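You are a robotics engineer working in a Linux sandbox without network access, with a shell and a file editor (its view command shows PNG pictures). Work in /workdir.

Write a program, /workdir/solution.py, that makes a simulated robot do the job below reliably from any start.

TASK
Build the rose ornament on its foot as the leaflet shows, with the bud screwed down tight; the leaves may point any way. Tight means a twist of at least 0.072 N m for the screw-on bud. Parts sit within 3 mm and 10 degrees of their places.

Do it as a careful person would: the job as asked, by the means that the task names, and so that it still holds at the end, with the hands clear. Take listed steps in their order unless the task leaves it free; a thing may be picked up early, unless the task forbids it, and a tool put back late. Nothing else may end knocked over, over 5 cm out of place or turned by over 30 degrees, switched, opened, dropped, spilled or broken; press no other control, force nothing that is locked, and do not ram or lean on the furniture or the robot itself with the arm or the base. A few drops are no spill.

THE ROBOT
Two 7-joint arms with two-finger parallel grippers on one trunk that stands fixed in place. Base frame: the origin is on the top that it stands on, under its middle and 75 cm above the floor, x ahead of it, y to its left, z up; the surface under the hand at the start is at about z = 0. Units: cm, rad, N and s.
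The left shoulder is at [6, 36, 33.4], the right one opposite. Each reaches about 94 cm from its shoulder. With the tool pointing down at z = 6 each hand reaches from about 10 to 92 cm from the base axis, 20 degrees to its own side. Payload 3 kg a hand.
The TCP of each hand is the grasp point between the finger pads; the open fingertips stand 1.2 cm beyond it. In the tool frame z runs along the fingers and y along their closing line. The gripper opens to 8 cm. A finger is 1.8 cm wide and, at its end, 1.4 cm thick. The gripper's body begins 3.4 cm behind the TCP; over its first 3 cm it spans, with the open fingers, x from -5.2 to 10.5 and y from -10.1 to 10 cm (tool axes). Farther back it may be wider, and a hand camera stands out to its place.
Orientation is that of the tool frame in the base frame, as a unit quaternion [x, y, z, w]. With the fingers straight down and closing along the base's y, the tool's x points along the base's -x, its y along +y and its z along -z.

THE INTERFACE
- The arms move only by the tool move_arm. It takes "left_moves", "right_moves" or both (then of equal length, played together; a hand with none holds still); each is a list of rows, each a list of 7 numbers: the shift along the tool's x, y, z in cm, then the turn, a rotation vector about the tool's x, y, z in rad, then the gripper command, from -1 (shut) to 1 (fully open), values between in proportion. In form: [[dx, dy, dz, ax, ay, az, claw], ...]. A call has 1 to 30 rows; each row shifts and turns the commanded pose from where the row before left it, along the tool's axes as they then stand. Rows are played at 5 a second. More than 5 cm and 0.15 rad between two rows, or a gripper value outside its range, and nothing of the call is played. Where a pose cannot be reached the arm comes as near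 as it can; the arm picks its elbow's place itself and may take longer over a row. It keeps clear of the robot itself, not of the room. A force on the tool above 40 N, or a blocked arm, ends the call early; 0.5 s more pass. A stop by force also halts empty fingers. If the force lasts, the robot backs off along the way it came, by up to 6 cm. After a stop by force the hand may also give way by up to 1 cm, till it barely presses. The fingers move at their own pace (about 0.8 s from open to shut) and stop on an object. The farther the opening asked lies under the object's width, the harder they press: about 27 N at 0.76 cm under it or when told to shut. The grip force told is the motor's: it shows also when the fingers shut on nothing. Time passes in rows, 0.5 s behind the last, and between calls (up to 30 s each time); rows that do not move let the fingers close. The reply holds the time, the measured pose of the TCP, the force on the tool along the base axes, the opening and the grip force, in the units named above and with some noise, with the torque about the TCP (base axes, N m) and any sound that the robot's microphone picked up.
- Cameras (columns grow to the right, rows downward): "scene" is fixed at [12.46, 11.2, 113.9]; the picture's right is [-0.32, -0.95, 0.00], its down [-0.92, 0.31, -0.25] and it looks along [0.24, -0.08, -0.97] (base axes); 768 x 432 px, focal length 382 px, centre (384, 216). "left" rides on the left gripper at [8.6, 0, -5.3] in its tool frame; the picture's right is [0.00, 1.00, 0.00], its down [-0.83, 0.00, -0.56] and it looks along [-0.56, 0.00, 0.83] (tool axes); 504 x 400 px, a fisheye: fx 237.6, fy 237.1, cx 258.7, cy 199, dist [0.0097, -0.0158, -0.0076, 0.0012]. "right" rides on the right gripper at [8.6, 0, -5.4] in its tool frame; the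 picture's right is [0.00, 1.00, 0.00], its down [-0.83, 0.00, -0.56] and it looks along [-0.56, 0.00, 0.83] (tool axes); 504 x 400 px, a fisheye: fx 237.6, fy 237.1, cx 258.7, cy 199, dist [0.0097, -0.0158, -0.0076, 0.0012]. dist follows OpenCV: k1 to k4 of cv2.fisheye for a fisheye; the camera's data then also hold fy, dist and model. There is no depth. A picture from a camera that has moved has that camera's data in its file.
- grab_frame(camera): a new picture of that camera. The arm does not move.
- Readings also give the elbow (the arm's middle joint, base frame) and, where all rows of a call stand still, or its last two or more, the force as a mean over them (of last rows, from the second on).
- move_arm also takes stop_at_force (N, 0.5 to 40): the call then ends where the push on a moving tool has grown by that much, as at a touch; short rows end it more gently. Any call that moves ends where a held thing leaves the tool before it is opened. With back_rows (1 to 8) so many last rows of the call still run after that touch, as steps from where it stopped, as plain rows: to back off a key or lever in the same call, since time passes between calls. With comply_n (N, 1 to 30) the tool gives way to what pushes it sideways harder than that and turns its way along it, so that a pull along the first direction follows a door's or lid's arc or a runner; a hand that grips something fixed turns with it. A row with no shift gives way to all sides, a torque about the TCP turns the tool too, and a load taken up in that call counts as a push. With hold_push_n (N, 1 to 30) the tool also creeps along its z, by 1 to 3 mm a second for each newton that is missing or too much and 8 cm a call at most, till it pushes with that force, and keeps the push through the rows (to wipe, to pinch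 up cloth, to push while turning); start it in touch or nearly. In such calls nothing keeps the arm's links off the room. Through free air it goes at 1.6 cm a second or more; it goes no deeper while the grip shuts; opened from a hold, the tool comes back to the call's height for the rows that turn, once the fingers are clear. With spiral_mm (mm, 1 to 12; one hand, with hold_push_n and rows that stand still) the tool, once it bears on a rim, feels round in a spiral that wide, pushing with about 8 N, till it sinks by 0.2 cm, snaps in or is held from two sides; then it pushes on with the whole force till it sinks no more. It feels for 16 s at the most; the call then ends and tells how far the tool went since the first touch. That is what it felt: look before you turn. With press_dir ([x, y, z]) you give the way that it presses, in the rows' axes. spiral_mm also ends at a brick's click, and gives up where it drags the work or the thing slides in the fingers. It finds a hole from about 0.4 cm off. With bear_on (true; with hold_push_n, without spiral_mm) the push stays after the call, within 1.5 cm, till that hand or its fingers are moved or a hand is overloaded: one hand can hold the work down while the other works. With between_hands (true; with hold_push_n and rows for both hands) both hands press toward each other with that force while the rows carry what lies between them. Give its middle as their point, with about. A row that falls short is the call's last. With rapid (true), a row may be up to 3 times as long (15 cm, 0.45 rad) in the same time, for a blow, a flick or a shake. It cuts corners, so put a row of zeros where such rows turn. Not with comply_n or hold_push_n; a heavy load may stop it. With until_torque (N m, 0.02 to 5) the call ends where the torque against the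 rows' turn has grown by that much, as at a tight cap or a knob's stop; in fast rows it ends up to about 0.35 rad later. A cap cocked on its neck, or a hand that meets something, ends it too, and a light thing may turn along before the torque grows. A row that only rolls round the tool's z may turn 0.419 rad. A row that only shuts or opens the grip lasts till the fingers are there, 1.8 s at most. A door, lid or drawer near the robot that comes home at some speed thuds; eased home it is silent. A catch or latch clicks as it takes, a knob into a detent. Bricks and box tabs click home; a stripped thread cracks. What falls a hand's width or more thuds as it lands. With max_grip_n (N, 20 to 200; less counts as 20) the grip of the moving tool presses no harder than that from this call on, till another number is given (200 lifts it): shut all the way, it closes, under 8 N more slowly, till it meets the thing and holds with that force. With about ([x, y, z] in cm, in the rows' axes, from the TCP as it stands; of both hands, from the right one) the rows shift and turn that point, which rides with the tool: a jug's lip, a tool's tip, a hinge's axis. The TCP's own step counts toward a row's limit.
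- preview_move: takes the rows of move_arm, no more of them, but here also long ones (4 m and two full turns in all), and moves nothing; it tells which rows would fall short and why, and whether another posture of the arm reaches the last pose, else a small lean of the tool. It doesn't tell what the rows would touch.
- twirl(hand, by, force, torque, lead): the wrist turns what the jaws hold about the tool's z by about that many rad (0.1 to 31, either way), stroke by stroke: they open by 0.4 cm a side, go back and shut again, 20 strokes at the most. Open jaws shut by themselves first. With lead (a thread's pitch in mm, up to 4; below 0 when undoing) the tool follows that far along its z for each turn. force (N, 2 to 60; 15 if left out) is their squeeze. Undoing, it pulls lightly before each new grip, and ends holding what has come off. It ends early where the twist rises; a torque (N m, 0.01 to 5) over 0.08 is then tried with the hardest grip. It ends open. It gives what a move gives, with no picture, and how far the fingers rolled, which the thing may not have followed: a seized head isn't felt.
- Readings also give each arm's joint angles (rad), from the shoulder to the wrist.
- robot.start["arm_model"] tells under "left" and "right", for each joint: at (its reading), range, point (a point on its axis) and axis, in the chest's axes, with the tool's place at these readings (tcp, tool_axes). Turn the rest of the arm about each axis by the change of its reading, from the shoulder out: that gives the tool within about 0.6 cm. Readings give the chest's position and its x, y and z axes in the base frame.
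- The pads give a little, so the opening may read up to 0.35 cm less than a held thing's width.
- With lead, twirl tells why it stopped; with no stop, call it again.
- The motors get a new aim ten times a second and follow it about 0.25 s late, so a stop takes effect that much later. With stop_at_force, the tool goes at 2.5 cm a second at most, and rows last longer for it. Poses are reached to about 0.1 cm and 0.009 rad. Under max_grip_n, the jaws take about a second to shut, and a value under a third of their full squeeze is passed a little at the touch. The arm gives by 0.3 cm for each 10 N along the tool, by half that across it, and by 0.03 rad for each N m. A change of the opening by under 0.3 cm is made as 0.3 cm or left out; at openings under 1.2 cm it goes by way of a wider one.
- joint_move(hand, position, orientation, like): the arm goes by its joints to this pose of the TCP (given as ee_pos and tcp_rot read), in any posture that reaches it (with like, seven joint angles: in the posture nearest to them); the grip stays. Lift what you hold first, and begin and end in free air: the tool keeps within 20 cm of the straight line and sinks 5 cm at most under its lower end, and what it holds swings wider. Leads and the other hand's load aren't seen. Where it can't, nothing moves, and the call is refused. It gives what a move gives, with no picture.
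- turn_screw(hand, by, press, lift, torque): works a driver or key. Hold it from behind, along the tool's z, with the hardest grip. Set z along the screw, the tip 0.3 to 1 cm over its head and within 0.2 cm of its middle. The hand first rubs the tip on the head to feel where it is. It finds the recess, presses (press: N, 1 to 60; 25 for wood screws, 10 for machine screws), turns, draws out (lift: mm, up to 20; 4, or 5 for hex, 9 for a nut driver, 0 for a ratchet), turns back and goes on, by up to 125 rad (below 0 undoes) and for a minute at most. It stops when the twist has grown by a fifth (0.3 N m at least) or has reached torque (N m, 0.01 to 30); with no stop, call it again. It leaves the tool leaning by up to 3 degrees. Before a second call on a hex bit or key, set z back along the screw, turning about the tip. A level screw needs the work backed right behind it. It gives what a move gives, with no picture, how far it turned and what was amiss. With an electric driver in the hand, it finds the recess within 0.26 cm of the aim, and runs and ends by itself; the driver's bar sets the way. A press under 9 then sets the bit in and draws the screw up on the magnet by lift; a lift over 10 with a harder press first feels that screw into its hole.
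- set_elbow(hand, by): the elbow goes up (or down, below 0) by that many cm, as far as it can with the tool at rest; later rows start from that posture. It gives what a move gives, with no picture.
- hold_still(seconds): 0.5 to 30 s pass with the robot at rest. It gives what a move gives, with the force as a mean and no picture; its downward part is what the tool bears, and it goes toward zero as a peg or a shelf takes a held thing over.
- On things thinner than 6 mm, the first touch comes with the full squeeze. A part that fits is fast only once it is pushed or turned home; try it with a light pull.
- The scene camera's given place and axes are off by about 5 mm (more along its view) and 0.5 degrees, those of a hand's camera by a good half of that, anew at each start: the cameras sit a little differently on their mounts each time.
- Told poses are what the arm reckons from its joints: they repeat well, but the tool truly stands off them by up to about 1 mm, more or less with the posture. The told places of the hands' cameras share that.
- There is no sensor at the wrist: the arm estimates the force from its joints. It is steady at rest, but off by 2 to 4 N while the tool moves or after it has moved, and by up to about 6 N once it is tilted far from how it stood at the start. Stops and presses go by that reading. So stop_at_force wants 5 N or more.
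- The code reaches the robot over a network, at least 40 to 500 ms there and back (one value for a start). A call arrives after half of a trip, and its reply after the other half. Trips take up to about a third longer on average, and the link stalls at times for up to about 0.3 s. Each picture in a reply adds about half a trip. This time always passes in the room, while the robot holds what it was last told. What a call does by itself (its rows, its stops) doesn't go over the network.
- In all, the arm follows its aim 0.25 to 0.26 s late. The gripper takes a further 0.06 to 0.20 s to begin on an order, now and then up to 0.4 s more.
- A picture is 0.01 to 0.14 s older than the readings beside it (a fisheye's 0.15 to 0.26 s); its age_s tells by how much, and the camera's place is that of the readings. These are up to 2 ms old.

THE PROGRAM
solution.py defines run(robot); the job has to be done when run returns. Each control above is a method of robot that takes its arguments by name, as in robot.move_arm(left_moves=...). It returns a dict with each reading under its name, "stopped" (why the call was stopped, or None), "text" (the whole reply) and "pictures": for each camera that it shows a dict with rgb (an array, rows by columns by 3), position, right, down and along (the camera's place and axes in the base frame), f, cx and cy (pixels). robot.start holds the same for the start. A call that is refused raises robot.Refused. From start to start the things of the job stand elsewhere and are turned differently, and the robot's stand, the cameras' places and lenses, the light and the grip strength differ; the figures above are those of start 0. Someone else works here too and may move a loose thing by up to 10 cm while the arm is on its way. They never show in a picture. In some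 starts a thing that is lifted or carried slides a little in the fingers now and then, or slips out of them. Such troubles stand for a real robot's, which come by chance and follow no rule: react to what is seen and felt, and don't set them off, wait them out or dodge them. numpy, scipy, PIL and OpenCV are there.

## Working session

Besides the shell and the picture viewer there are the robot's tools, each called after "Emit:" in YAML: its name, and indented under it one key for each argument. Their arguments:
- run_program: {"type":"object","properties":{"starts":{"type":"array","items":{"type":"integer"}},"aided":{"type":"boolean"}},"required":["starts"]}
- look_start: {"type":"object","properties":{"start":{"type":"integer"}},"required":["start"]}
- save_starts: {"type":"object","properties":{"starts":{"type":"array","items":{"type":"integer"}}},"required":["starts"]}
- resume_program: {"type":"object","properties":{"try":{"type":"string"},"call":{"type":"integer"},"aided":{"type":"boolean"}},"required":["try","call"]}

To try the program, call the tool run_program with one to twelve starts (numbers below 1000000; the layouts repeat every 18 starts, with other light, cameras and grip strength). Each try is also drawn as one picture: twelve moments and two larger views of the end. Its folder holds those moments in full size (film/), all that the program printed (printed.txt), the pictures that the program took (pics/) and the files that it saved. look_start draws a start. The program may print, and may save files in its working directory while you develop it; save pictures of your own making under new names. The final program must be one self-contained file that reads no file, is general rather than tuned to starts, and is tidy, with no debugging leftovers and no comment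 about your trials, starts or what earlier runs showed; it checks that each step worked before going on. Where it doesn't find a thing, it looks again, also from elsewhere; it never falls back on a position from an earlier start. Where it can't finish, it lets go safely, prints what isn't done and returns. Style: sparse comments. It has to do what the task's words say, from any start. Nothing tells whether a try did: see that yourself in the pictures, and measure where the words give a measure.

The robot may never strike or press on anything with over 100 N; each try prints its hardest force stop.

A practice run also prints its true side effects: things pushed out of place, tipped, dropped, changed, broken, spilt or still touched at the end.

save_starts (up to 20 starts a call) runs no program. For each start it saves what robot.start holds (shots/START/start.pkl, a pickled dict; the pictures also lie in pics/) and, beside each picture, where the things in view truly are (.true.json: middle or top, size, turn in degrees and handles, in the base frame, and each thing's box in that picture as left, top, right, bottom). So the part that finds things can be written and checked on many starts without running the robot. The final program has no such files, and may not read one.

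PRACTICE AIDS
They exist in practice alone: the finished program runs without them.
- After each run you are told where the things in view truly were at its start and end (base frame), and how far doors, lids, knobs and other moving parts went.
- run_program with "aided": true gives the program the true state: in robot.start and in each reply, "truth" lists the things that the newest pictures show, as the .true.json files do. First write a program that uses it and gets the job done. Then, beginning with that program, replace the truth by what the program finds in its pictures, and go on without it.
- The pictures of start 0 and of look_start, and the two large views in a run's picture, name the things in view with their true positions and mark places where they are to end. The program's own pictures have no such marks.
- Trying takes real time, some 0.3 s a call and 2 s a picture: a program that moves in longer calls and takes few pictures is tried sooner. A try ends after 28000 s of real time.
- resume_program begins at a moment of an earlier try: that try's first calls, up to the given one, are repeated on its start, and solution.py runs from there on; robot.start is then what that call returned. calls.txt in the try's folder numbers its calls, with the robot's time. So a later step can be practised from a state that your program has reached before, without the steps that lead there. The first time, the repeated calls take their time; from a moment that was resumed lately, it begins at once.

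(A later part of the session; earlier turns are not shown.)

```bash
cd /workdir && cat src/e_shape.py src/f_fit.py src/g_parts.py
```

```text
KINDS = {"crimson": "pink"}


def lathe(profile, sides=20, bore=None):
    """A surface of revolution from (radius, z) points; those within bore become a pentagon's flats."""
    angle = np.linspace(0, 2 * math.pi, sides + 1)
    rings = []
    for r, z in profile:
        if bore is not None and r <= bore:
            side = np.floor(angle / FIFTH + 1e-9)
            share = (angle / FIFTH - side)[:, None]
            a, b = (np.column_stack([np.cos(k * FIFTH), np.sin(k * FIFTH)]) for k in (side, side + 1))
            ring = r / math.cos(FIFTH / 2) * (a + share * (b - a))
        else:
            ring = r * np.column_stack([np.cos(angle), np.sin(angle)])
        rings.append(np.column_stack([ring, np.full(sides + 1, z)]))
    return np.array(rings)


def tube(outer, inner, height, keyed=False):
    return lathe([(inner, 0), (outer, 0), (outer, height), (inner, height), (inner, 0)], 20, inner if keyed else None)


def leaf(reach, widths, heights, sag, thickness):
    """A leaf along x, as a flat tube round its midrib."""
    across = np.array([0, 0.6, 1, 1, 0.6, 0, -0.6, -1, -1, -0.6, 0])
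    lower = np.array([0, 0, 0, 1, 1, 1, 1, 1, 0, 0, 0])
    x = np.linspace(*reach, len(widths))[:, None]
    y = np.array(widths)[:, None] * across
    z = np.polyval(np.polyfit(np.linspace(*reach, len(heights)), heights, len(heights) - 1), x)
    return np.stack(np.broadcast_arrays(x, y, z - sag * y * y - thickness * lower), -1)[:, ::-1]


def wall(curve, t):
    """Points (radius, z) and outward normals on a cup's wall, a cubic Bezier curve."""
    c, t = np.reshape(curve, (4, 2)), np.asarray(t, float)[..., None]
    point = (1 - t) ** 3 * c[0] + 3 * t * (1 - t) ** 2 * c[1] + 3 * t * t * (1 - t) * c[2] + t ** 3 * c[3]
    along = unit((1 - t) ** 2 * (c[1] - c[0]) + 2 * t * (1 - t) * (c[2] - c[1]) + t * t * (c[3] - c[2]))
    return point, along[..., ::-1] * [1, -1]


def petal(curve, outline, cupping, spiral, thickness):
    """A petal along x: up its outer face and down its inner one."""
    v = np.array([-1, -0.88, -0.66, -0.35, 0, 0.35, 0.66, 0.88, 1])
    top = np.array([*outline[::-1], 1, *outline])
    t = np.array([0, 0.25, 0.45, 0.65, 0.83, 1, 1, 0.83, 0.65, 0.45, 0.25, 0])[:, None] * top
    point, normal = wall(curve, t)
    point = point + normal * (thickness * np.repeat([0.5, -0.5], 6))[:, None, None]
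    radius = point[..., 0] + t * (spiral * v - cupping * v * v)
    angle = v * (FIFTH / 2 + 0.02)
    return np.stack([radius * np.cos(angle), radius * np.sin(angle), point[..., 1]], -1)


def round_about(patch, count, start=0.0):
    return [patch @ rot((start + 2 * math.pi * k / count) * Z).T for k in range(count)]


class Shape:
    """A triangle mesh made of grids of points, with the edges that a camera can see on it."""

    def __init__(self, patches, colour, fold=0):
        self.patches, self.colour, self.fold = patches, colour, fold
        points, faces = [], []
        for patch in patches:
            flat = patch.reshape(-1, 3)
            same = np.array([min(near) for near in cKDTree(flat).query_ball_point(flat, 1e-6)])
            index = (same + sum(map(len, points))).reshape(patch.shape[:2])
            a, b, c, d = index[:-1, :-1], index[:-1, 1:], index[1:, 1:], index[1:, :-1]
            faces += [np.stack(corners, -1).reshape(-1, 3) for corners in ((a, b, c), (a, c, d))]
            points.append(flat)
        self.points, faces = np.concatenate(points), np.concatenate(faces)
        corner = self.points[faces]
        normals = np.cross(corner[:, 1] - corner[:, 0], corner[:, 2] - corner[:, 0])
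        area = np.linalg.norm(normals, axis=1) / 2
        self.faces, self.normals, area = faces[area > 1e-7], unit(normals[area > 1e-7]), area[area > 1e-7]
        sides = {}
        for i, face in enumerate(self.faces.tolist()):
            for k in range(3):
                sides.setdefault(tuple(sorted((face[k], face[k - 1]))), []).append(i)
        ends = np.array([edge for edge, both in sides.items() if len(both) == 2])
        pairs = np.array([both for both in sides.values() if len(both) == 2])
        bend = np.einsum("ij,ij->i", self.normals[pairs[:, 0]], self.normals[pairs[:, 1]])
        ends, pairs, bend = (a[bend < 0.99999] for a in (ends, pairs, bend))
        length = np.linalg.norm(self.points[ends[:, 0]] - self.points[ends[:, 1]], axis=1)
        cuts = np.maximum(1, np.round(length / 0.3)).astype(int)
        which = np.repeat(np.arange(len(ends)), cuts)
        self.ends, self.pairs, self.sharp = ends[which], pairs[which], bend[which] < 0.2
        self.share = np.concatenate([(np.arange(n) + 0.5) / n for n in cuts])[:, None]
        self.length = (length / cuts)[which]
        self.marks = self.marks_on(self.points)
        self.telling = (np.hypot(*self.marks[:, :2].T) > 0.9) | (colour is None)
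        self.along = unit(self.points[self.ends[:, 1]] - self.points[self.ends[:, 0]])
        self.middle = np.array([0, 0, (self.points[:, 2].min() + self.points[:, 2].max()) / 2])
        self.radius = np.linalg.norm(self.points - self.middle, axis=1).max()
        rng = np.random.default_rng(0)
        picked = rng.choice(len(area), int(40 * area.sum()), p=area / area.sum())
        cloud = np.einsum("nk,nkj->nj", rng.dirichlet([1, 1, 1], len(picked)), self.points[self.faces[picked]])
        cloud = np.concatenate([self.marks[self.sharp], cloud])
        self.cloud = cloud[np.sort(np.unique(np.round(cloud / 0.3), axis=0, return_index=True)[1])]

    def marks_on(self, points):
        return points[self.ends[:, 0]] * (1 - self.share) + points[self.ends[:, 1]] * self.share

    def meets(self, T, eye, rays):
        toward = apply(T, [self.middle])[0] - eye
        return bool((np.linalg.norm(np.cross(rays, toward), axis=1) < self.radius).any())

    def depth(self, eye, rays):
        """How far each ray from the eye goes till it meets the shape."""
        corner = self.points[self.faces] - eye
        height = np.einsum("ij,ij->i", corner[:, 0], self.normals)
        front = height < 0
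        corner, rays = corner[front].astype(np.float32), rays.astype(np.float32)
        hit = np.ones((len(rays), len(corner)), bool)
        for k in range(3):
            hit &= rays @ np.cross(corner[:, k], corner[:, k - 1] - corner[:, k]).T >= 0
        ray, face = np.nonzero(hit)
        out = np.full(len(rays), np.inf)
        slope = np.einsum("ij,ij->i", rays[ray], self.normals[front][face])
        np.minimum.at(out, ray, height[front][face] / np.minimum(slope, -1e-9))
        return out

    def edges(self, view, T, inner, hiding=()):
        """The marks on visible edges: their pixels and normals, which of them have to show, how much each
        should stand against another colour, and their weights. Close by, finer edges count and colours less."""
        eye = apply(inv(T), [view.eye])[0]
        close = inner and np.linalg.norm(eye - self.middle) < 16
        facing = np.einsum("nkj,nj->nk", self.normals[self.pairs], eye - self.marks) > 0
        rim = facing[:, 0] != facing[:, 1]
        index = np.flatnonzero(rim | (self.sharp & facing[:, 0]) if inner else rim)
        points = apply(T, self.marks[index])
        seen = view.sees(points) & (self.telling[index] | close)
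        index, points = index[seen], points[seen]
        pixels = view.project(points)
        tangent = (view.project(points + 0.01 * self.along[index] @ T[:3, :3].T) - pixels) / 0.01
        normal = unit(tangent[:, ::-1] * [1, -1])
        faces = self.faces[self.pairs[index, facing[index, 1].astype(int)]]
        toward = view.project(apply(T, self.points[faces].mean(1))) - pixels
        normal *= -np.sign(np.einsum("ij,ij->i", normal, toward))[:, None]
        rays = view.rays(pixels + 0.6 * normal)
        far = np.linalg.norm(points - view.eye, axis=1)
        behind = self.depth(eye, rays @ T[:3, :3]) - far
        outline = np.isinf(behind)
        keep = outline | (behind > np.where(rim[index], 0.4, -0.15)) if inner else outline.copy()
        contrast = outline.copy()
        for shape, U in hiding:
            if not shape.meets(U, view.eye, rays):
                continue
            beyond = shape.depth(apply(inv(U), [view.eye])[0], rays @ U[:3, :3]) - far
            keep &= beyond > -0.15
            contrast &= np.isinf(beyond) | (KINDS.get(shape.colour, shape.colour) != KINDS.get(self.colour, self.colour))
        weight = np.minimum(1, np.linalg.norm(tangent, axis=1) * self.length[index] / 4)
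        keep &= (weight > 0.03) & (contrast | inner)
        due = outline | (rim[index] & close)
        return index[keep], pixels[keep], normal[keep], due[keep], contrast[keep] * (0.6 if close else 1), weight[keep]


BOARD = 0.9
# How far a pose may be off: along x, y and z, then about them.
FLAT = (4, 4, 0.02, 0.008, 0.008, 1.2)
LOOSE = (4, 4, 4, 1.2, 1.2, 1.2)
KNOWN = (0.12, 0.12, 0.12, 0.025, 0.025, 0.025)
THREADED = (0.1, 0.1, 1, 0.03, 0.03, 0.4)
SLIDING = (4, 4, 0.004, 0.001, 0.001, 0.001)


def find_edges(view, colour, pixels, normals, contrast, reach):
    """Where along each normal the picture has the edge, and how sure that is."""
    step = 0.5 if reach < 6 else 1.0
    pad = int(2 / step)
    offsets = np.arange(-int(reach / step) - pad, int(reach / step) + pad + 1) * step
    places = pixels[:, None] + offsets[:, None] * normals[:, None]
    side = normals[:, None, ::-1] * [0.8, -0.8]
    profile = sum(sample(view.smooth, places + k * side) for k in (-1, 0, 1)) / 3
    slope = np.linalg.norm(profile[:, 2:] - profile[:, :-2], axis=-1)[:, pad - 1:len(offsets) - pad - 1] / (2 * step)
    level = np.linalg.norm(profile, axis=-1)[:, pad:-pad] + 60
    strength = slope / (slope + 0.04 * level)
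    if colour is not None:
        inside = sample(view.mask(colour), places)
        change = np.clip(inside[:, :-2 * pad] - inside[:, 2 * pad:], 0, 1)
        strength *= 0.7 + contrast[:, None] * (change - 0.7)
    offsets = offsets[pad:-pad]
    peak = np.zeros(slope.shape, bool)
    peak[:, 1:-1] = (slope[:, 1:-1] >= slope[:, :-2]) & (slope[:, 1:-1] > slope[:, 2:])
    best = (strength * peak * np.exp(-(offsets / reach) ** 2)).argmax(1).clip(1, len(offsets) - 2)
    rows = np.arange(len(best))
    a, b, c = (slope[rows, best + k] for k in (-1, 0, 1))
    shift = np.clip(0.5 * (a - c) / np.minimum(a - 2 * b + c, -1e-6), -1, 1)
    return offsets[best] + step * shift, ramp((strength * peak)[rows, best], 0.08, 0.45)


def nudged(T, about, by):
    """T shifted by by[:3] and turned by by[3:] about a point of the body."""
    centre = apply(T, [about])[0]
    turn = rot(by[3:])
    return pose(turn @ T[:3, :3], centre + by[:3] + turn @ (T[:3, 3] - centre))


def fit(shape, T, views, reaches, spread, hiding=(), riders=()):
    """Moves the shape, and those that ride on it, until their edges lie on the edges in the views.

    Returns the pose and the share of the outline that matched."""
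    moved, stiffness, score = np.zeros(6), np.diag(16 / np.square(spread)), 0.0
    for reach in reaches:
        centre = apply(T, [shape.middle])[0]
        bodies = [(shape, T)] + [(rider, T @ offset) for rider, offset in riders]
        terms = []
        for view, (body, U) in itertools.product(views, bodies):
            before = [both for both in bodies if both[0] is not body] + list(hiding)
            index, pixels, normals, due, contrast, weight = body.edges(view, U, reach <= 3, before)
            if len(index) < 4:
                continue
            offset, sure = find_edges(view, body.colour, pixels, normals, contrast, reach)
            points = apply(U, body.marks[index])
            d = np.stack([np.einsum("ij,ij->i", view.project(points + 0.01 * e) - pixels, normals) / 0.01
                          for e in (X, Y, Z)], 1)
            terms.append((np.concatenate([d, np.cross(points - centre, d)], 1), offset, weight * sure, weight * due))
        if not terms:
            return T, 0.0
        J, e, w, n = (np.concatenate(column) for column in zip(*terms))
        by = np.zeros(6)
        for scale in (0.6, 0.3, 0.2):
            W = J.T * (w / (1 + ((e - J @ by) / max(0.5, scale * reach)) ** 2))
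            by = np.linalg.solve(W @ J + stiffness, W @ e - stiffness @ moved)
        moved += by
        T = nudged(T, shape.middle, by)
        slack = np.maximum(1.3, 0.07 * np.linalg.norm(J[:, :3], axis=1))
        good = (w > 0) * np.exp(-((e - J @ by) / slack) ** 2)
        score = float(n @ good / (n.sum() + 2))
    return T, score


def colour_match(shape, T, views, hiding=()):
    """How much more of the shape's colour the views show just within its outline than just without."""
    steps, weights = [[0]], [[2]]
    for view in views:
        _, pixels, normals, _, contrast, weight = shape.edges(view, T, False, hiding)
        inside, outside = (sample(view.mask(shape.colour), pixels + k * normals) for k in (-2, 3))
        steps.append(np.clip(inside - outside, 0, 1))
        weights.append(weight * contrast)
    return float(np.average(np.concatenate(steps), weights=np.concatenate(weights)))


def levelled(shape, T, floor):
    """The nearest pose in which the shape stands or lies squarely on the floor."""
    axis = T[:3, 2]
    level = np.sign(axis[2]) * Z if abs(axis[2]) > 0.7 else unit(axis * [1, 1, 0])
    U = nudged(T, shape.middle, np.concatenate([np.zeros(3), angle_between(axis, level) * unit(np.cross(axis, level))]))
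    return shifted(U, (floor - apply(U, shape.points)[:, 2].min()) * Z)


def settle(shape, T, views, reaches, hiding=()):
    """Fits a loose part as lying flat on the table or on a board, or else as leaning. Returns a score and the pose."""
    def judged(start, spread, handicap):
        U, score = fit(shape, start, views, reaches, spread, hiding)
        return (score + colour_match(shape, U, views, hiding)) / 2 - handicap, U

    flat = max((judged(levelled(shape, T, floor), FLAT, 0) for floor in (0, BOARD)), key=first)
    return max(flat, *(judged(start, LOOSE, 0.03) for start in (T, flat[1])), key=first)


def mount_from_pads(views):
    """Where a hand's camera sits on its mount, from where it sees the open fingers' dark pads."""
    view = views[0]
    grey = np.log(np.mean([each.smooth.sum(-1) for each in views], 0) + 30)
    face, back = view.opening / 2, view.opening / 2 + 0.9
    corners = np.array([[0.9, face, 0.95], [0.9, back, 0.95], [0.9, back, -0.5], [-0.92, back, -0.5], [-0.92, face, -0.5]])
    share = np.linspace(0.15, 0.85, 8)[:, None]
    marks = np.concatenate([a + share * (b - a) for a, b in zip(corners, corners[1:])])
    along = np.repeat(unit(np.diff(corners, axis=0)), 8, 0)
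    marks = apply(view.tool, np.concatenate([marks, marks * [1, -1, 1]]))
    along = np.concatenate([along, along * [-1, 1, -1]]) @ view.tool[:3, :3].T
    pixels = view.project(marks)
    normals = unit((view.project(marks + 0.01 * along) - pixels)[:, ::-1] * [1, -1])
    normals *= np.sign(((pixels - view.project(marks.reshape(2, -1, 3).mean(1)).repeat(32, 0)) * normals).sum())
    best = np.zeros(3)
    for step, reach in ((0.2, 3), (0.06, 1.5), (0.015, 0.8)):
        tries = best + step * lattice((-6, 7), (-6, 7), (-6, 7), 1).reshape(-1, 3)
        pixels = view.project(marks - tries[:, None] @ view.T[:3, :3].T)
        score = np.minimum(sample(grey, pixels + reach * normals) - sample(grey, pixels - reach * normals), 0.6).mean(1)
        best = np.average(tries, 0, np.exp((score - score.max()) / 0.01))
    return pose(None, best)


def stem_yaw(views, foot, low):
    """The turn of the five-sided stem above the given height, from where its corners show."""
    yaws, radius = np.arange(72) * DEG, 0.78
    across, shifts = np.arange(-44, 45) * 0.025, np.arange(-6, 7) * 0.02
    zones = [across < -0.7, np.abs(across) < 0.7, across > 0.7]
    total = np.zeros(len(yaws))
    for view in views:
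        toward = (view.eye - foot) * [1, 1, 0]
        far, side = np.linalg.norm(toward), np.cross(Z, unit(toward))
        angle = yaws[:, None] + np.arange(5) * FIFTH - math.atan2(toward[1], toward[0])
        corners = radius * np.sin(angle) * far / (far - radius * np.cos(angle)) + shifts[:, None, None]
        seen = far * np.cos(np.maximum(np.abs(wrap(angle)) - FIFTH / 2, 0)) > radius * math.cos(FIFTH / 2)
        votes = np.zeros((len(shifts), len(yaws)))
        for top in np.arange(15.2, low + 1.9, -2):
            axis = foot + np.arange(top - 2, top, 0.1)[:, None] * Z
            if not view.sees(axis, 0.9).all():
                continue
            strip = np.log(sample(view.smooth, view.project(axis[:, None] + across[:, None] * side)) + 20)
            slope = np.median(np.gradient(strip, axis=1), 0)
            blur = np.linalg.norm(axis[10] - view.eye) / view.focal[0]
            basis = np.exp(-0.5 * ((across - corners[..., None]) / blur) ** 2) * seen[..., None]
            basis = np.concatenate([basis, np.broadcast_to(zones, basis.shape[:2] + (3, len(across)))], 2)
            along = basis @ slope
            explained = (along * np.linalg.solve(basis @ np.swapaxes(basis, 2, 3) + 0.05 * np.eye(8), along)).sum((2, 3))
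            votes -= np.log(1.02 * (slope ** 2).sum() - explained + 1e-9)
        total += votes.max(0)
    return yaws[total.argmax()]


def smooth_end(T, views):
    """Above zero where the views show the bud's plain lower end at the origin of T, below for its ringed top."""
    rings = np.array([r * heading(a) for r in (0.6, 0.75, 0.9) for a in np.arange(0, 6.2, 0.2)])
    points, evidence = apply(T, rings), 0.0
    for view in views:
        if unit(T[:3, 3] - view.eye) @ T[:3, 2] > 0.3 and view.sees(points).all():
            low, high = np.percentile(np.log(sample(view.smooth[..., 0], view.project(points)) + 5), [15, 85])
            evidence += np.clip(0.27 - (high - low), -0.2, 0.2)
    return evidence


def cup_shape(curve, phase):
    petals = round_about(petal(curve, (0.97, 0.895, 0.79, 0.7), 0.0, 0.145, 0.24), 5, phase)
    return Shape([tube(1.47, 0.665, 1.19, True)] + petals, "pink", 5)


# The parts in the leaflet's order, each with the height at which its underside belongs.
SEAT = {"long sleeve": 2.8, "leaf collar": 6.8, "short sleeve": 8.6, "sepal star": 11.1,
        "large cup": 12.7, "medium cup": 13.87, "small cup": 15.05, "bud": 16.27}
# Where the stem's five flats end, where the bud stands before it is screwed on, and where the stem ends.
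SHOULDER, STUD, STEM_TOP = 15.63, 17.0, 17.5
WALLS = {"large cup": (1.1, 0.15, 5.17, -0.18, 4.52, 2.96, 5.99, 4.47),
         "medium cup": (1.1, 0.15, 4.04, 0.04, 3.19, 2.66, 4.44, 4.36),
         "small cup": (1.1, 0.15, 2.85, -0.04, 2.31, 2.28, 2.94, 4.05)}
SHAPES = {
    "long sleeve": Shape([tube(1.14, 0.845, 3.96)], "green"),
    "leaf collar": Shape([tube(1.3, 0.84, 1.75)] + round_about(leaf(
        (1.0, 6.79), (0.09, 0.84, 1.4, 1.63, 1.5, 1.1, 0.54, 0.02), (0.51, 1.54, 1.94, 1.59), -0.03, 0.23), 2), "green", 2),
    "short sleeve": Shape([tube(1.14, 0.845, 2.46)], "green"),
    "sepal star": Shape([tube(1.56, 0.66, 1.57, True)] + round_about(leaf(
        (1.45, 3.95), (0.12, 0.62, 0.84, 0.75, 0.41, 0.02), (1.05, 1.28, 1.15), -0.05, 0.26), 5, FIFTH / 2), "green", 5),
    "large cup": cup_shape(WALLS["large cup"], 0),
    "medium cup": cup_shape(WALLS["medium cup"], FIFTH / 2),
    "small cup": cup_shape(WALLS["small cup"], 0),
    "bud": Shape([lathe([(0, 1), (0.43, 1), (0.43, 0), (1.22, 0), (1.5, 0.59), (1.55, 1.2), (1.6, 2.2), (1.62, 3.4),
                         (1.56, 4.7), (1.31, 6.04), (1.1, 6.04), (1.1, 4), (0.72, 4), (0.72, 6.3), (0.48, 6.3), (0.48, 4),
                         (0, 4)], 30)], "crimson"),
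    "foot": Shape([lathe([(5.56, 0), (5.56, 0.55), (5.34, 1.46), (4.64, 1.86), (2.5, 1.9), (0, 2)], 40)], "white"),
    "stem": Shape([lathe([(0.635, 2.8), (0.635, SHOULDER), (0, SHOULDER)], 5, 0.635),
                   lathe([(0.63, SHOULDER), (0.35, 16.44), (0.35, 17.44), (0, 17.44)], 12)], None, 5),
}
```

```bash
cd /workdir && cat src/h_survey.py src/i_grasp.py src/j_table.py
```

```text
CELL = 0.4


def lying_ways(name):
    """The ways in which a part may rest on the table: for each, how usual it is and its turns about the vertical."""
    fold = SHAPES[name].fold
    about_axis = np.arange(0, 2 * math.pi / fold, (24 if name in WALLS else 12) * DEG) if fold else [0.0]
    round_table = np.arange(0, 2 * math.pi if fold else math.pi, 18 * DEG)
    ways = [(0.0, 0, about_axis)]
    if name in WALLS:
        ways += [(0.1, 65, round_table), (0.1, 180, about_axis)]
    elif name == "leaf collar":
        ways += [(0.02, 90, round_table), (0.06, 180, about_axis)]
    elif name == "sepal star":
        ways += [(0.06, 180, about_axis)]
    elif name != "foot":
        ways += [(0.0, 90, round_table)]
    return [(odd, [rot(yaw * Z) @ rot(tilt * DEG * X) for yaw in yaws]) for odd, tilt, yaws in ways]


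def middle_of(name, T):
    return apply(T, [SHAPES[name].middle])[0]


def best_rest(name, T, views, reaches, hiding=()):
    """Settles a part from each of the turns about the vertical that look alike from afar."""
    shape, lying = SHAPES[name], abs(T[2, 2]) < 0.7
    yaws = (-24, 0, 24) if name in WALLS else (0, 45, 90, 135) if lying and name == "short sleeve" else (0,)
    starts = [nudged(T, shape.middle, np.array([0, 0, 0, 0, 0, yaw * DEG])) for yaw in yaws]
    return max((settle(shape, start, views, reaches, hiding) for start in starts), key=first)


class Survey:
    """What a set of views from above tells about the things on the table."""

    def __init__(self, views):
        self.views = views
        self.cells = lattice((-4, 74), (-70, 70), (0.2, 7.4), CELL)
        colours = ("green", "pink", "white", "wood")
        votes = np.zeros(self.cells.shape[:3] + (4,), np.float32)
        for view in views:
            masks = np.stack([view.mask(colour) for colour in colours], -1) * view.open_pixels()[..., None]
            votes += sample(masks, view.project(self.cells))
        doubt = votes.sum(-1) * 0.25 + votes[..., 3] * 1.5 + 0.25
        self.hull = {colour: votes[..., i] / (0.75 * votes[..., i] + doubt) for i, colour in enumerate(colours[:3])}

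    def guesses(self, name):
        """Poses in which the part would fill cells of its colour and have none round it."""
        shape = SHAPES[name]
        hull = np.pad(self.hull[KINDS.get(shape.colour, shape.colour)], ((22, 22), (22, 22), (0, 16)))
        near = np.argwhere(ndimage.maximum_filter(hull.max(2), 3) > 0.55)
        near = near[((near >= 22) & (near < np.array(hull.shape[:2]) - 22)).all(1)]
        if not len(near):
            return []
        strides = np.array([hull.shape[1] * hull.shape[2], hull.shape[2], 1])
        around = lattice((-8.4, 8.5), (-8.4, 8.5), (0, 0.1), CELL).reshape(-1, 3)
        found = []
        for odd, turns in lying_ways(name):
            scores, poses = [], []
            for turn in turns:
                T = pose(turn, -turn @ shape.middle)
                T[2, 3] += 0.6 * (name != "foot") - apply(T, shape.cloud)[:, 2].min()
                cloud = apply(T, shape.cloud)
                apart, nearest = cKDTree(cloud[:, :2]).query(around[:, :2])
                ring = (around + cloud[nearest] * Z)[(apart > 0.7) & (apart < 1.2)]
                means = []
                for points in (cloud, ring):
                    points = points[::1 + len(points) // 70]
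                    offsets = np.round((points - 0.2 * Z) / CELL).astype(int) @ strides
                    means.append(hull.ravel()[(near @ strides[:2])[:, None] + offsets].mean(1))
                scores.append(means[0] - means[1] - odd)
                poses.append(T)
            scores, places = np.array(scores), self.cells[near[:, 0] - 22, near[:, 1] - 22, 0] * [1, 1, 0]
            for _ in range(3):
                i, k = np.unravel_index(scores.argmax(), scores.shape)
                found.append((scores[i, k], odd, shifted(poses[i], places[k])))
                scores[:, np.linalg.norm(places - places[k], axis=1) < 3] = -1
        top = max(score for score, _, _ in found)
        return [guess for guess in found if guess[0] > max(0.3, top - 0.25)]

    def nearest_views(self, point, count=4):
        seeing = [view for view in self.views if view.sees(point[None], 0.5)[0]]
        return sorted(seeing, key=lambda view: np.linalg.norm(view.eye - point))[:count * (len(seeing) > 1)]

    def find(self, names, hiding, refuted):
        """For each named part that is seen, the poses that it may have there, the likeliest first."""
        ranked = []
        for name in names:
            for _, odd, T in self.guesses(name):
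                score, T = best_rest(name, T, self.nearest_views(middle_of(name, T)), (5, 3, 2, 2), hiding)
                doubts = sum(n == name and np.linalg.norm(place - middle_of(name, T)) < 1.5 for n, place in refuted)
                ranked.append((score - odd / 2 - 0.1 * doubts, name, odd, T))
        places, found = {}, {}
        for score, name, odd, T in sorted(ranked, key=first, reverse=True):
            middle = middle_of(name, T)
            owner = [n for n, place in places.items() if np.linalg.norm(place - middle) < 2.2]
            if score > 0.56 and name not in places and not owner:
                places[name], found[name] = middle, [(odd, T)]
            elif owner == [name]:
                found[name].append((odd, T))
        return found

    def uneven(self):
        """Places where the table's top is not plain: the edges of boards, and whatever lies there."""
        places = lattice((20, 68), (-58, 59), (0.4, 0.5), 1.0)[:, :, 0]
        flat = places.reshape(-1, 3)
        seen = np.ma.masked_array([sample(tints(view.rgb) - view.table_tint, view.project(flat)) for view in self.views])
        seen[~np.array([view.sees(flat, 0.5) for view in self.views])] = np.ma.masked
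        tint = np.ma.median(seen, 0).filled(9).reshape(places.shape[:2] + (2,))
        return places[(ndimage.morphological_gradient(tint, (3, 3, 1)).max(-1) > 0.06) | (tint[..., 0] > 8)]

    def clutter(self, known):
        """Points in whatever stands on the table, apart from the known points."""
        cells = lattice((-6, 84), (-78, 78), (1.5, 34), 1.0)
        free, hidden = np.zeros((2,) + cells.shape[:3], np.float32)
        for view in self.views:
            grey = np.log(view.smooth.sum(-1) + 60)
            plain = cv2.morphologyEx(grey, cv2.MORPH_GRADIENT, np.ones((3, 3))) < 0.15
            table = cv2.erode((plain & (view.mask("wood") > 0.5)).astype(np.float32), np.ones((5, 5)))
            room = view.open_pixels()
            votes = sample(np.stack([table * room, (1 - view.covered_by(known)) * room], -1), view.project(cells))
            free += votes[..., 0]
            hidden += votes[..., 1]
        unexplained = (hidden > 1.5) | (cKDTree(known).query(cells, distance_upper_bound=4)[0] > 4)
        filled = (free < 0.5) & unexplained
        return cells[ndimage.binary_dilation(np.logical_and.accumulate(filled, axis=2), iterations=2, mask=filled)]


DOWN = np.diag([-1.0, 1, -1])
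# The hand behind its fingers, as boxes in the tool's axes: palm, the box on its back, camera, bracket and wrist.
HAND = np.array([[[-2.4, -10.2, -6], [2.4, 10.2, -3.4]], [[-3.3, -10.5, -11], [3.3, 10.5, -6]],
                 [[-5.3, -2.3, -8.5], [-2, 2.3, -4.4]], [[7.2, -1.9, -8.2], [10.7, 1.9, -4.6]],
                 [[2, -1, -10], [8, 1, -6.3]], [[-6, -9, -15], [6, 9, -11]], [[-5, -5, -24], [5, 5, -15]]])

# The tool's pose in the part's axes, the opening before, the reading when shut, and how much speaks against it.
Grasp = namedtuple("Grasp", "kind tool opening width cost")


def hand_gap(tools, opening, points):
    """The least gap between the hand at each of the poses and the points."""
    tools = np.asarray(tools, np.float32)
    flat, gaps = tools.reshape(-1, 4, 4), []
    boxes = np.concatenate([finger_boxes(opening)[::2], HAND]).astype(np.float32)
    for tool in flat:
        local = (points - tool[:3, 3]) @ tool[:3, :3]
        local[:, 1] = np.abs(local[:, 1])
        local = local[((local > (-9, -1, -27)) & (local < (14, 13.5, 4))).all(1)].T
        outside = np.maximum(boxes[:, 0, :, None] - local, local - boxes[:, 1, :, None])
        gaps.append(outside.max(1).min(initial=3.0))
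    return np.reshape(gaps, tools.shape[:-2])


def hand_bottom(tools, opening):
    boxes = np.concatenate([finger_boxes(opening), HAND])
    up = tools[..., None, 2, :3]
    return tools[..., 2, 3] + np.minimum(boxes[:, 0] * up, boxes[:, 1] * up).sum(-1).min(-1)


def round_grasps(ways, turns, opening, width):
    """Grasps across a round body; each way is a height, the tool's tilt from the body's axis, and a cost."""
    return [Grasp((height, tilt), pose(rot(turn * DEG * Z) @ DOWN @ rot(tilt * DEG * Y), height * Z), opening, width, cost)
            for height, tilt, cost in ways for turn in turns]


def petal_pinches(name, lean, phase):
    (radius, height), _ = wall(WALLS[name], 0.88)
    z = np.array([-math.sin(lean * DEG), 0, -math.cos(lean * DEG)])
    grasps = []
    for side, (swing, back, cost) in itertools.product((1, -1), ((0, 0.7, 0), (18, 0.85, 1), (-18, 0.85, 1))):
        tool = pose(frame(z, side * X) @ rot(swing * DEG * Y), (radius, 0, height) - back * z)
        grasps += [Grasp((side, swing), pose(rot((phase + k * FIFTH) * Z)) @ tool, 1.7, 0.45, cost) for k in range(5)]
    return grasps


def blade_pinches():
    """Grasps from the edge on one of the collar's leaves, for a collar that lies on its side."""
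    grasps = []
    for edge, side, turn in itertools.product((1, -1), (1, -1), (0, math.pi)):
        tool = pose(frame(edge * Y, side * np.array([-0.06, 0, 1])), (4.4, -0.3 * edge, 1.76))
        grasps.append(Grasp((edge, side), pose(rot(turn * Z)) @ tool, 2.2, 0.25, 1))
    return grasps


def sepal_wedges():
    """Grasps with one finger on a sepal's tip and the other between the two sepals opposite."""
    grasps = []
    for side, tilt, k in itertools.product((1, -1), (0, 20, -20), range(5)):
        tool = pose(frame(-Z, side * X) @ rot(tilt * DEG * Y), (0.66, 0, 1.6))
        tool = shifted(tool, 0.45 * math.tan(tilt * DEG) * side * Y)
        grasps.append(Grasp((side, tilt), pose(rot((k + 0.5) * FIFTH * Z)) @ tool, 8.0, 6.45, abs(tilt) / 15))
    return grasps


ROUND = range(0, 360, 20)
GRASPS = {
    "long sleeve": round_grasps([(3.1, 0, 0.3), (3.0, 25, 0.2), (2.9, 50, 0), (2.6, 70, 0), (2.4, 90, 0),
                                 (3.0, -25, 0.4), (2.6, -50, 0.4)], ROUND, 3.8, 2.2),
    "leaf collar": round_grasps([(1.5, 0, 0.1), (1.6, 25, 0.1), (1.7, 50, 0.2), (1.6, -25, 0.3)], (0, 180), 4.0, 2.45)
    + round_grasps([(1.55, 0, 0.4), (1.65, 25, 0.4)], (-20, 20, 160, 200), 5.0, 2.45) + blade_pinches(),
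    "short sleeve": round_grasps([(2.0, 0, 0.1), (1.9, 25, 0.1), (1.9, 50, 0.1), (1.5, 70, 0), (1.3, 90, 0),
                                  (1.9, -25, 0.3), (1.5, -50, 0.4)], ROUND, 3.8, 2.2),
    "sepal star": sepal_wedges(),
    "large cup": petal_pinches("large cup", 31, 0),
    "medium cup": petal_pinches("medium cup", 22, FIFTH / 2),
    "small cup": petal_pinches("small cup", 12, 0),
    "bud": round_grasps([(4.6, 0, 0), (4.6, 25, 0), (4.2, 50, 0), (4.2, 60, 0.1), (4.5, 70, 0), (4.6, -25, 0),
                         (4.6, -45, 0.5), (3.2, 90, 0), (3.2, 110, 0.2), (3.2, -70, 0.2), (3.2, -90, 0)], ROUND, 5.0, 3.1)
    + [Grasp("ends", pose(frame(-heading(turn * DEG), side * Z), 3.14 * Z), 7.8, 6.15, 0.8)
       for turn in (0, 25, -25, 50, -50) for side in (1, -1)],
}


def same_poses(name, T):
    """The poses that a part can't be told from, with a lying round part's x pointing up."""
    poses = [T]
    if "sleeve" in name:
        poses.append(T @ pose(rot(math.pi * X), 2 * SHAPES[name].middle))
    if SHAPES[name].fold == 0 and abs(T[2, 2]) < 0.7:
        poses = [pose(frame(U[:3, 2], np.cross(U[:3, 2], Z)), U[:3, 3]) for U in poses]
    return poses


# Where the left camera surveys from and what it looks at; the right one mirrors that.
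LOOKOUTS = np.array([[[40, 8, 40], [36, 16, 0]], [[28, 14, 42], [32, 24, 0]], [[42, 40, 40], [36, 32, 0]],
                     [[32, 56, 44], [32, 48, 0]]], float)


class Table:
    """What is known of the table, and the ways of looking at it."""

    def __init__(self, rig):
        self.rig = rig
        self.foot, self.built, self.loose, self.refuted = None, {}, {}, []
        self.clutter = lattice((14, 80), (-78, 78), (22, 23), 2).reshape(-1, 3)
        self.uneven, self.surveys = None, 0
        self.refresh()

    def ornament(self):
        if self.foot is None:
            return []
        parts = [(SHAPES[name], self.foot @ offset) for name, offset in self.built.items()]
        return [(SHAPES["foot"], self.foot), (SHAPES["stem"], self.foot)] + parts

    def bodies(self, without=None):
        return self.ornament() + [(SHAPES[name], ways[0][1]) for name, ways in self.loose.items() if name != without]

    def points(self, without=None):
        return np.concatenate([np.zeros((0, 3))] + [apply(T, shape.cloud) for shape, T in self.bodies(without)])

    def refresh(self):
        self.rig.obstacles = cKDTree(np.concatenate([self.clutter, self.points()]))

    def on_axis(self, z):
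        return self.foot[:3, 3] * [1, 1, 0] + z * Z

    def top(self):
        return max(apply(T, shape.points)[:, 2].max() for shape, T in self.ornament())

    def from_stem(self, name, T):
        return (middle_of(name, T) - self.foot[:3, 3]) * [1, 1, 0]

    def free_places(self, without):
        """A few places on the table with room round them, well away from the foot, each after its cost."""
        places = lattice((32, 56), (-44, 45), (0, 1), 2).reshape(-1, 3)
        room = cKDTree(np.concatenate([self.clutter, self.points(without)])[:, :2]).query(places[:, :2])[0]
        plain = cKDTree(self.uneven[:, :2]).query(places[:, :2])[0]
        worth = np.minimum(room, 14) + 2 * np.minimum(plain, 6) - 0.1 * np.abs(places[:, 0] - 42)
        cramped = (room < SHAPES[without].radius + 1.5) | (plain < 3.5)
        worth[cramped | (np.linalg.norm(places - self.on_axis(0), axis=1) < 22)] = 0
        chosen = []
        while worth.max() > 0 and len(chosen) < 3:
            place = places[worth.argmax()]
            chosen.append((0.25 * (26 - worth.max()), place))
            worth[np.linalg.norm(places - place, axis=1) < 12] = 0
        return chosen

    def survey(self):
        """Looks over the whole table with both hands, from a little elsewhere each time."""
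        rig, views = self.rig, []
        wander = 6 * heading(2.4 * self.surveys) * (self.surveys > 0)
        for hand in HANDS:
            rig.use(hand)
            rig.jaws(hand, 8)
            own = []
            for eye, target in (LOOKOUTS + wander) * [1, rig.arms[hand].side, 1]:
                q, found = rig.arms[hand].postures([rig.aim(hand, target, eye, X)])
                if found[0] and rig.clearance(hand, q)[0] > 0 and rig.reach(hand, q[0]):
                    own.append(rig.look(hand))
            if rig.table_tint[hand] is None:
                own.append(rig.view(hand, rig.robot.start))
                rig.calibrate(hand, own)
            views += own
        self.surveys += 1
        survey = Survey(views)
        self.find_foot(survey)
        wanted = [name for name in SEAT if name not in self.built]
        self.loose = survey.find(wanted, self.ornament(), self.refuted)
        clutter = survey.clutter(self.points()[::3])
        bases = np.array([arm.shoulder[:2] for arm in rig.arms.values()])
        self.clutter = clutter[np.linalg.norm(clutter[:, None, :2] - bases, axis=-1).min(1) > 11]
        self.uneven = survey.uneven()
        self.refresh()
        self.measure_foot()

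    def fit_ornament(self, T, views, reaches, spread=SLIDING, hiding=()):
        riders = [(SHAPES[name], offset) for name, offset in self.built.items() if name != "leaf collar"]
        if "leaf collar" in self.built:
            hiding = [*hiding, (SHAPES["leaf collar"], T @ self.built["leaf collar"])]
        return fit(SHAPES["foot"], T, views, reaches, spread, hiding, [(SHAPES["stem"], np.eye(4))] + riders)

    def find_foot(self, survey):
        starts = [pose(None, T[:3, 3] * [1, 1, 0]) for _, _, T in survey.guesses("foot")]
        if self.foot is not None:
            starts = [self.foot] + [pose(self.foot[:3, :3], T[:3, 3]) for T in starts]
        fits = [self.fit_ornament(T, survey.nearest_views(T[:3, 3]), (5, 3, 2)) for T in starts]
        T, score = max(fits, key=itemgetter(1), default=(None, 0))
        if score < 0.45:
            raise Trouble("the foot is not to be seen")
        self.foot = T

    def measure_foot(self):
        """The stem's place and turn, from three sides."""
        views = []
        for _ in range(3):
            views.append(self.glance(self.on_axis(15.5), (15, 19, 24), (32, 45), apart=views))
        T, score = self.fit_ornament(self.foot, views, (10, 6, 3, 2))
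        if "sepal star" in self.built:
            starts = [T @ pose(rot(yaw * Z)) for yaw in np.arange(-3, 3) * FIFTH / 6]
            T, score = max((self.fit_ornament(U, views, (6, 3, 2), FLAT) for U in starts), key=itemgetter(1))
        else:
            bare = SEAT[next(name for name in SEAT if name not in self.built)] + 1.5
            turn = wrap(stem_yaw(views, T[:3, 3] * [1, 1, 0], max(bare, 7)) - yaw_of(T), FIFTH)
            T, score = self.fit_ornament(T @ pose(rot(turn * Z)), views, (3, 2, 2))
        if score < 0.38:
            raise Trouble("the foot is not where it was seen")
        self.foot = pose(rot(yaw_of(T) * Z), T[:3, 3] * [1, 1, 0])
        self.refresh()

    def track_foot(self, view, hiding=()):
        """Follows small shifts of the ornament. False if it is no longer there."""
        T, score = self.fit_ornament(self.foot, [view], (7, 4, 3, 2), hiding=hiding)
        shift = (T[:3, 3] - self.foot[:3, 3]) * [1, 1, 0]
        far = np.linalg.norm(shift)
        if score < 0.45 or far > 0.8:
            return False
        self.foot = shifted(self.foot, shift * np.interp(far, (0.3, 0.5), (0.25, 0.8)))
        return True

    def lookout(self, target, distances, elevations, apart, bearing):
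        """The best place for a camera: its cost, the hand and the posture."""
        rig = self.rig
        ways = list(itertools.product(distances, elevations, np.arange(0, 360, 20) * DEG, (1, -1)))
        eyes = np.array([target + d * (math.cos(e * DEG) * heading(a) + math.sin(e * DEG) * Z) for d, e, a, _ in ways])
        far, _, side, upright = np.array(ways).T
        cost = 0.12 * (far - far.min()) + 0.5 * (upright < 0)
        cost += 0.15 * np.maximum(0, self.top() + 5 - eyes[:, 2]) * (np.linalg.norm(eyes - self.on_axis(18), axis=1) < 25)
        for view in apart:
            taken = math.atan2(*(view.eye - target)[1::-1])
            cost += 3 * np.maximum(0, 1.5 - np.abs(wrap(side - taken)))
        if bearing is not None:
            cost += 3 * wrap(side - bearing) ** 2
        sight = target + unit(eyes - target)[:, None] * np.arange(7, 15)[:, None]
        cost += 4 * (rig.obstacles.query(sight, distance_upper_bound=3)[0].min(1) < 1.5)
        options = []
        for hand in HANDS:
            q, found = rig.arms[hand].postures([rig.aim(hand, target, eye, up * Z) for eye, up in zip(eyes, upright)])
            total = np.where(found, cost + rig.effort(hand, q, 1.2) + 0.4 * rig.resting(hand), np.inf)
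            options.append((total.min(), hand, q[total.argmin()]))
        return min(options, key=first)

    def glance(self, target, distances, elevations, apart=(), bearing=None):
        """A close view of the target: from another side than the given views, or from near the given bearing."""
        for ways in [(distances, elevations)] * 2 + [((20, 26, 34), (35, 50, 65, 80))] * 3:
            cost, hand, q = self.lookout(target, *ways, apart, bearing)
            if np.isfinite(cost):
                self.rig.use(hand)
                if self.rig.reach(hand, q):
                    return self.rig.look(hand)
        raise Trouble("there is no place to look from")

    def inspect(self, name):
        """A loose part's pose, from two close views."""
        for _ in range(2):
            if name not in self.loose:
                self.survey()
        if name not in self.loose:
            raise Trouble("the %s is not to be seen" % name)
        T = self.loose[name][0][1]
        target, views = middle_of(name, T), []
        self.refuted.append((name, target))
        for end in (1, -1):
            if name == "bud" and abs(T[2, 2]) < 0.7:
                views.append(self.glance(target, (17, 22), (45, 58), bearing=math.atan2(end * T[1, 2], end * T[0, 2])))
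            else:
                views.append(self.glance(target, (18, 23), (52, 68), apart=views))
        hiding = self.bodies(without=name)
        fits = [(odd, *best_rest(name, T, views, (10, 6, 3, 2, 2), hiding)) for odd, T in self.loose[name]]
        _, score, T = max(fits, key=lambda entry: entry[1] - entry[0] / 2)
        if score < 0.6:
            del self.loose[name]
            raise Trouble("the %s is not where it was seen" % name)
        self.refuted.pop()
        if name == "bud":
            ends = [settle(SHAPES[name], U, views, (4, 3, 2, 2), hiding) for U in (T, T @ pose(rot(math.pi * X), 6.15 * Z))]
            T = max(ends, key=lambda end: 3 * end[0] + smooth_end(end[1], views))[1]
        self.loose[name] = [(0, T)]
        self.refresh()
        return T

    def on_stem(self, name, T):
        """Looks for a part that was let go on the stem at T. It counts as built if it is down, else as loose."""
        shape, offset, views = SHAPES[name], inv(self.foot) @ T, []
        yaws = (0, -20, 20, -45, 45, 90) if name == "leaf collar" else (0,)
        seats = (SEAT[name], STUD) if name == "bud" else (SEAT[name],)
        self.loose[name] = [(0, T)]
        self.refresh()
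        for heights in (seats, seats, np.arange(SEAT[name], STEM_TOP + 0.5, 0.7)):
            views.append(self.glance(middle_of(name, T), (20, 24, 28), (30, 42), apart=views))
            self.track_foot(views[-1], [(shape, T)])
            starts = [at_height(self.foot @ offset @ pose(rot(yaw * DEG * Z)), z) for yaw in yaws for z in heights]
            U, score = max((fit(shape, start, views, (8, 5, 3, 2, 2), THREADED, self.ornament()) for start in starts),
                           key=itemgetter(1))
            if score > 0.6 and seats[0] - 0.25 < U[2, 3] < seats[-1] + 0.25:
                self.built[name] = at_height(inv(self.foot) @ U, np.clip(U[2, 3], seats[0], seats[-1]))
                break
        self.loose[name] = [(0, U)]
        if name in self.built or score < 0.6:
            del self.loose[name]
        self.refresh()
        return name in self.built
```

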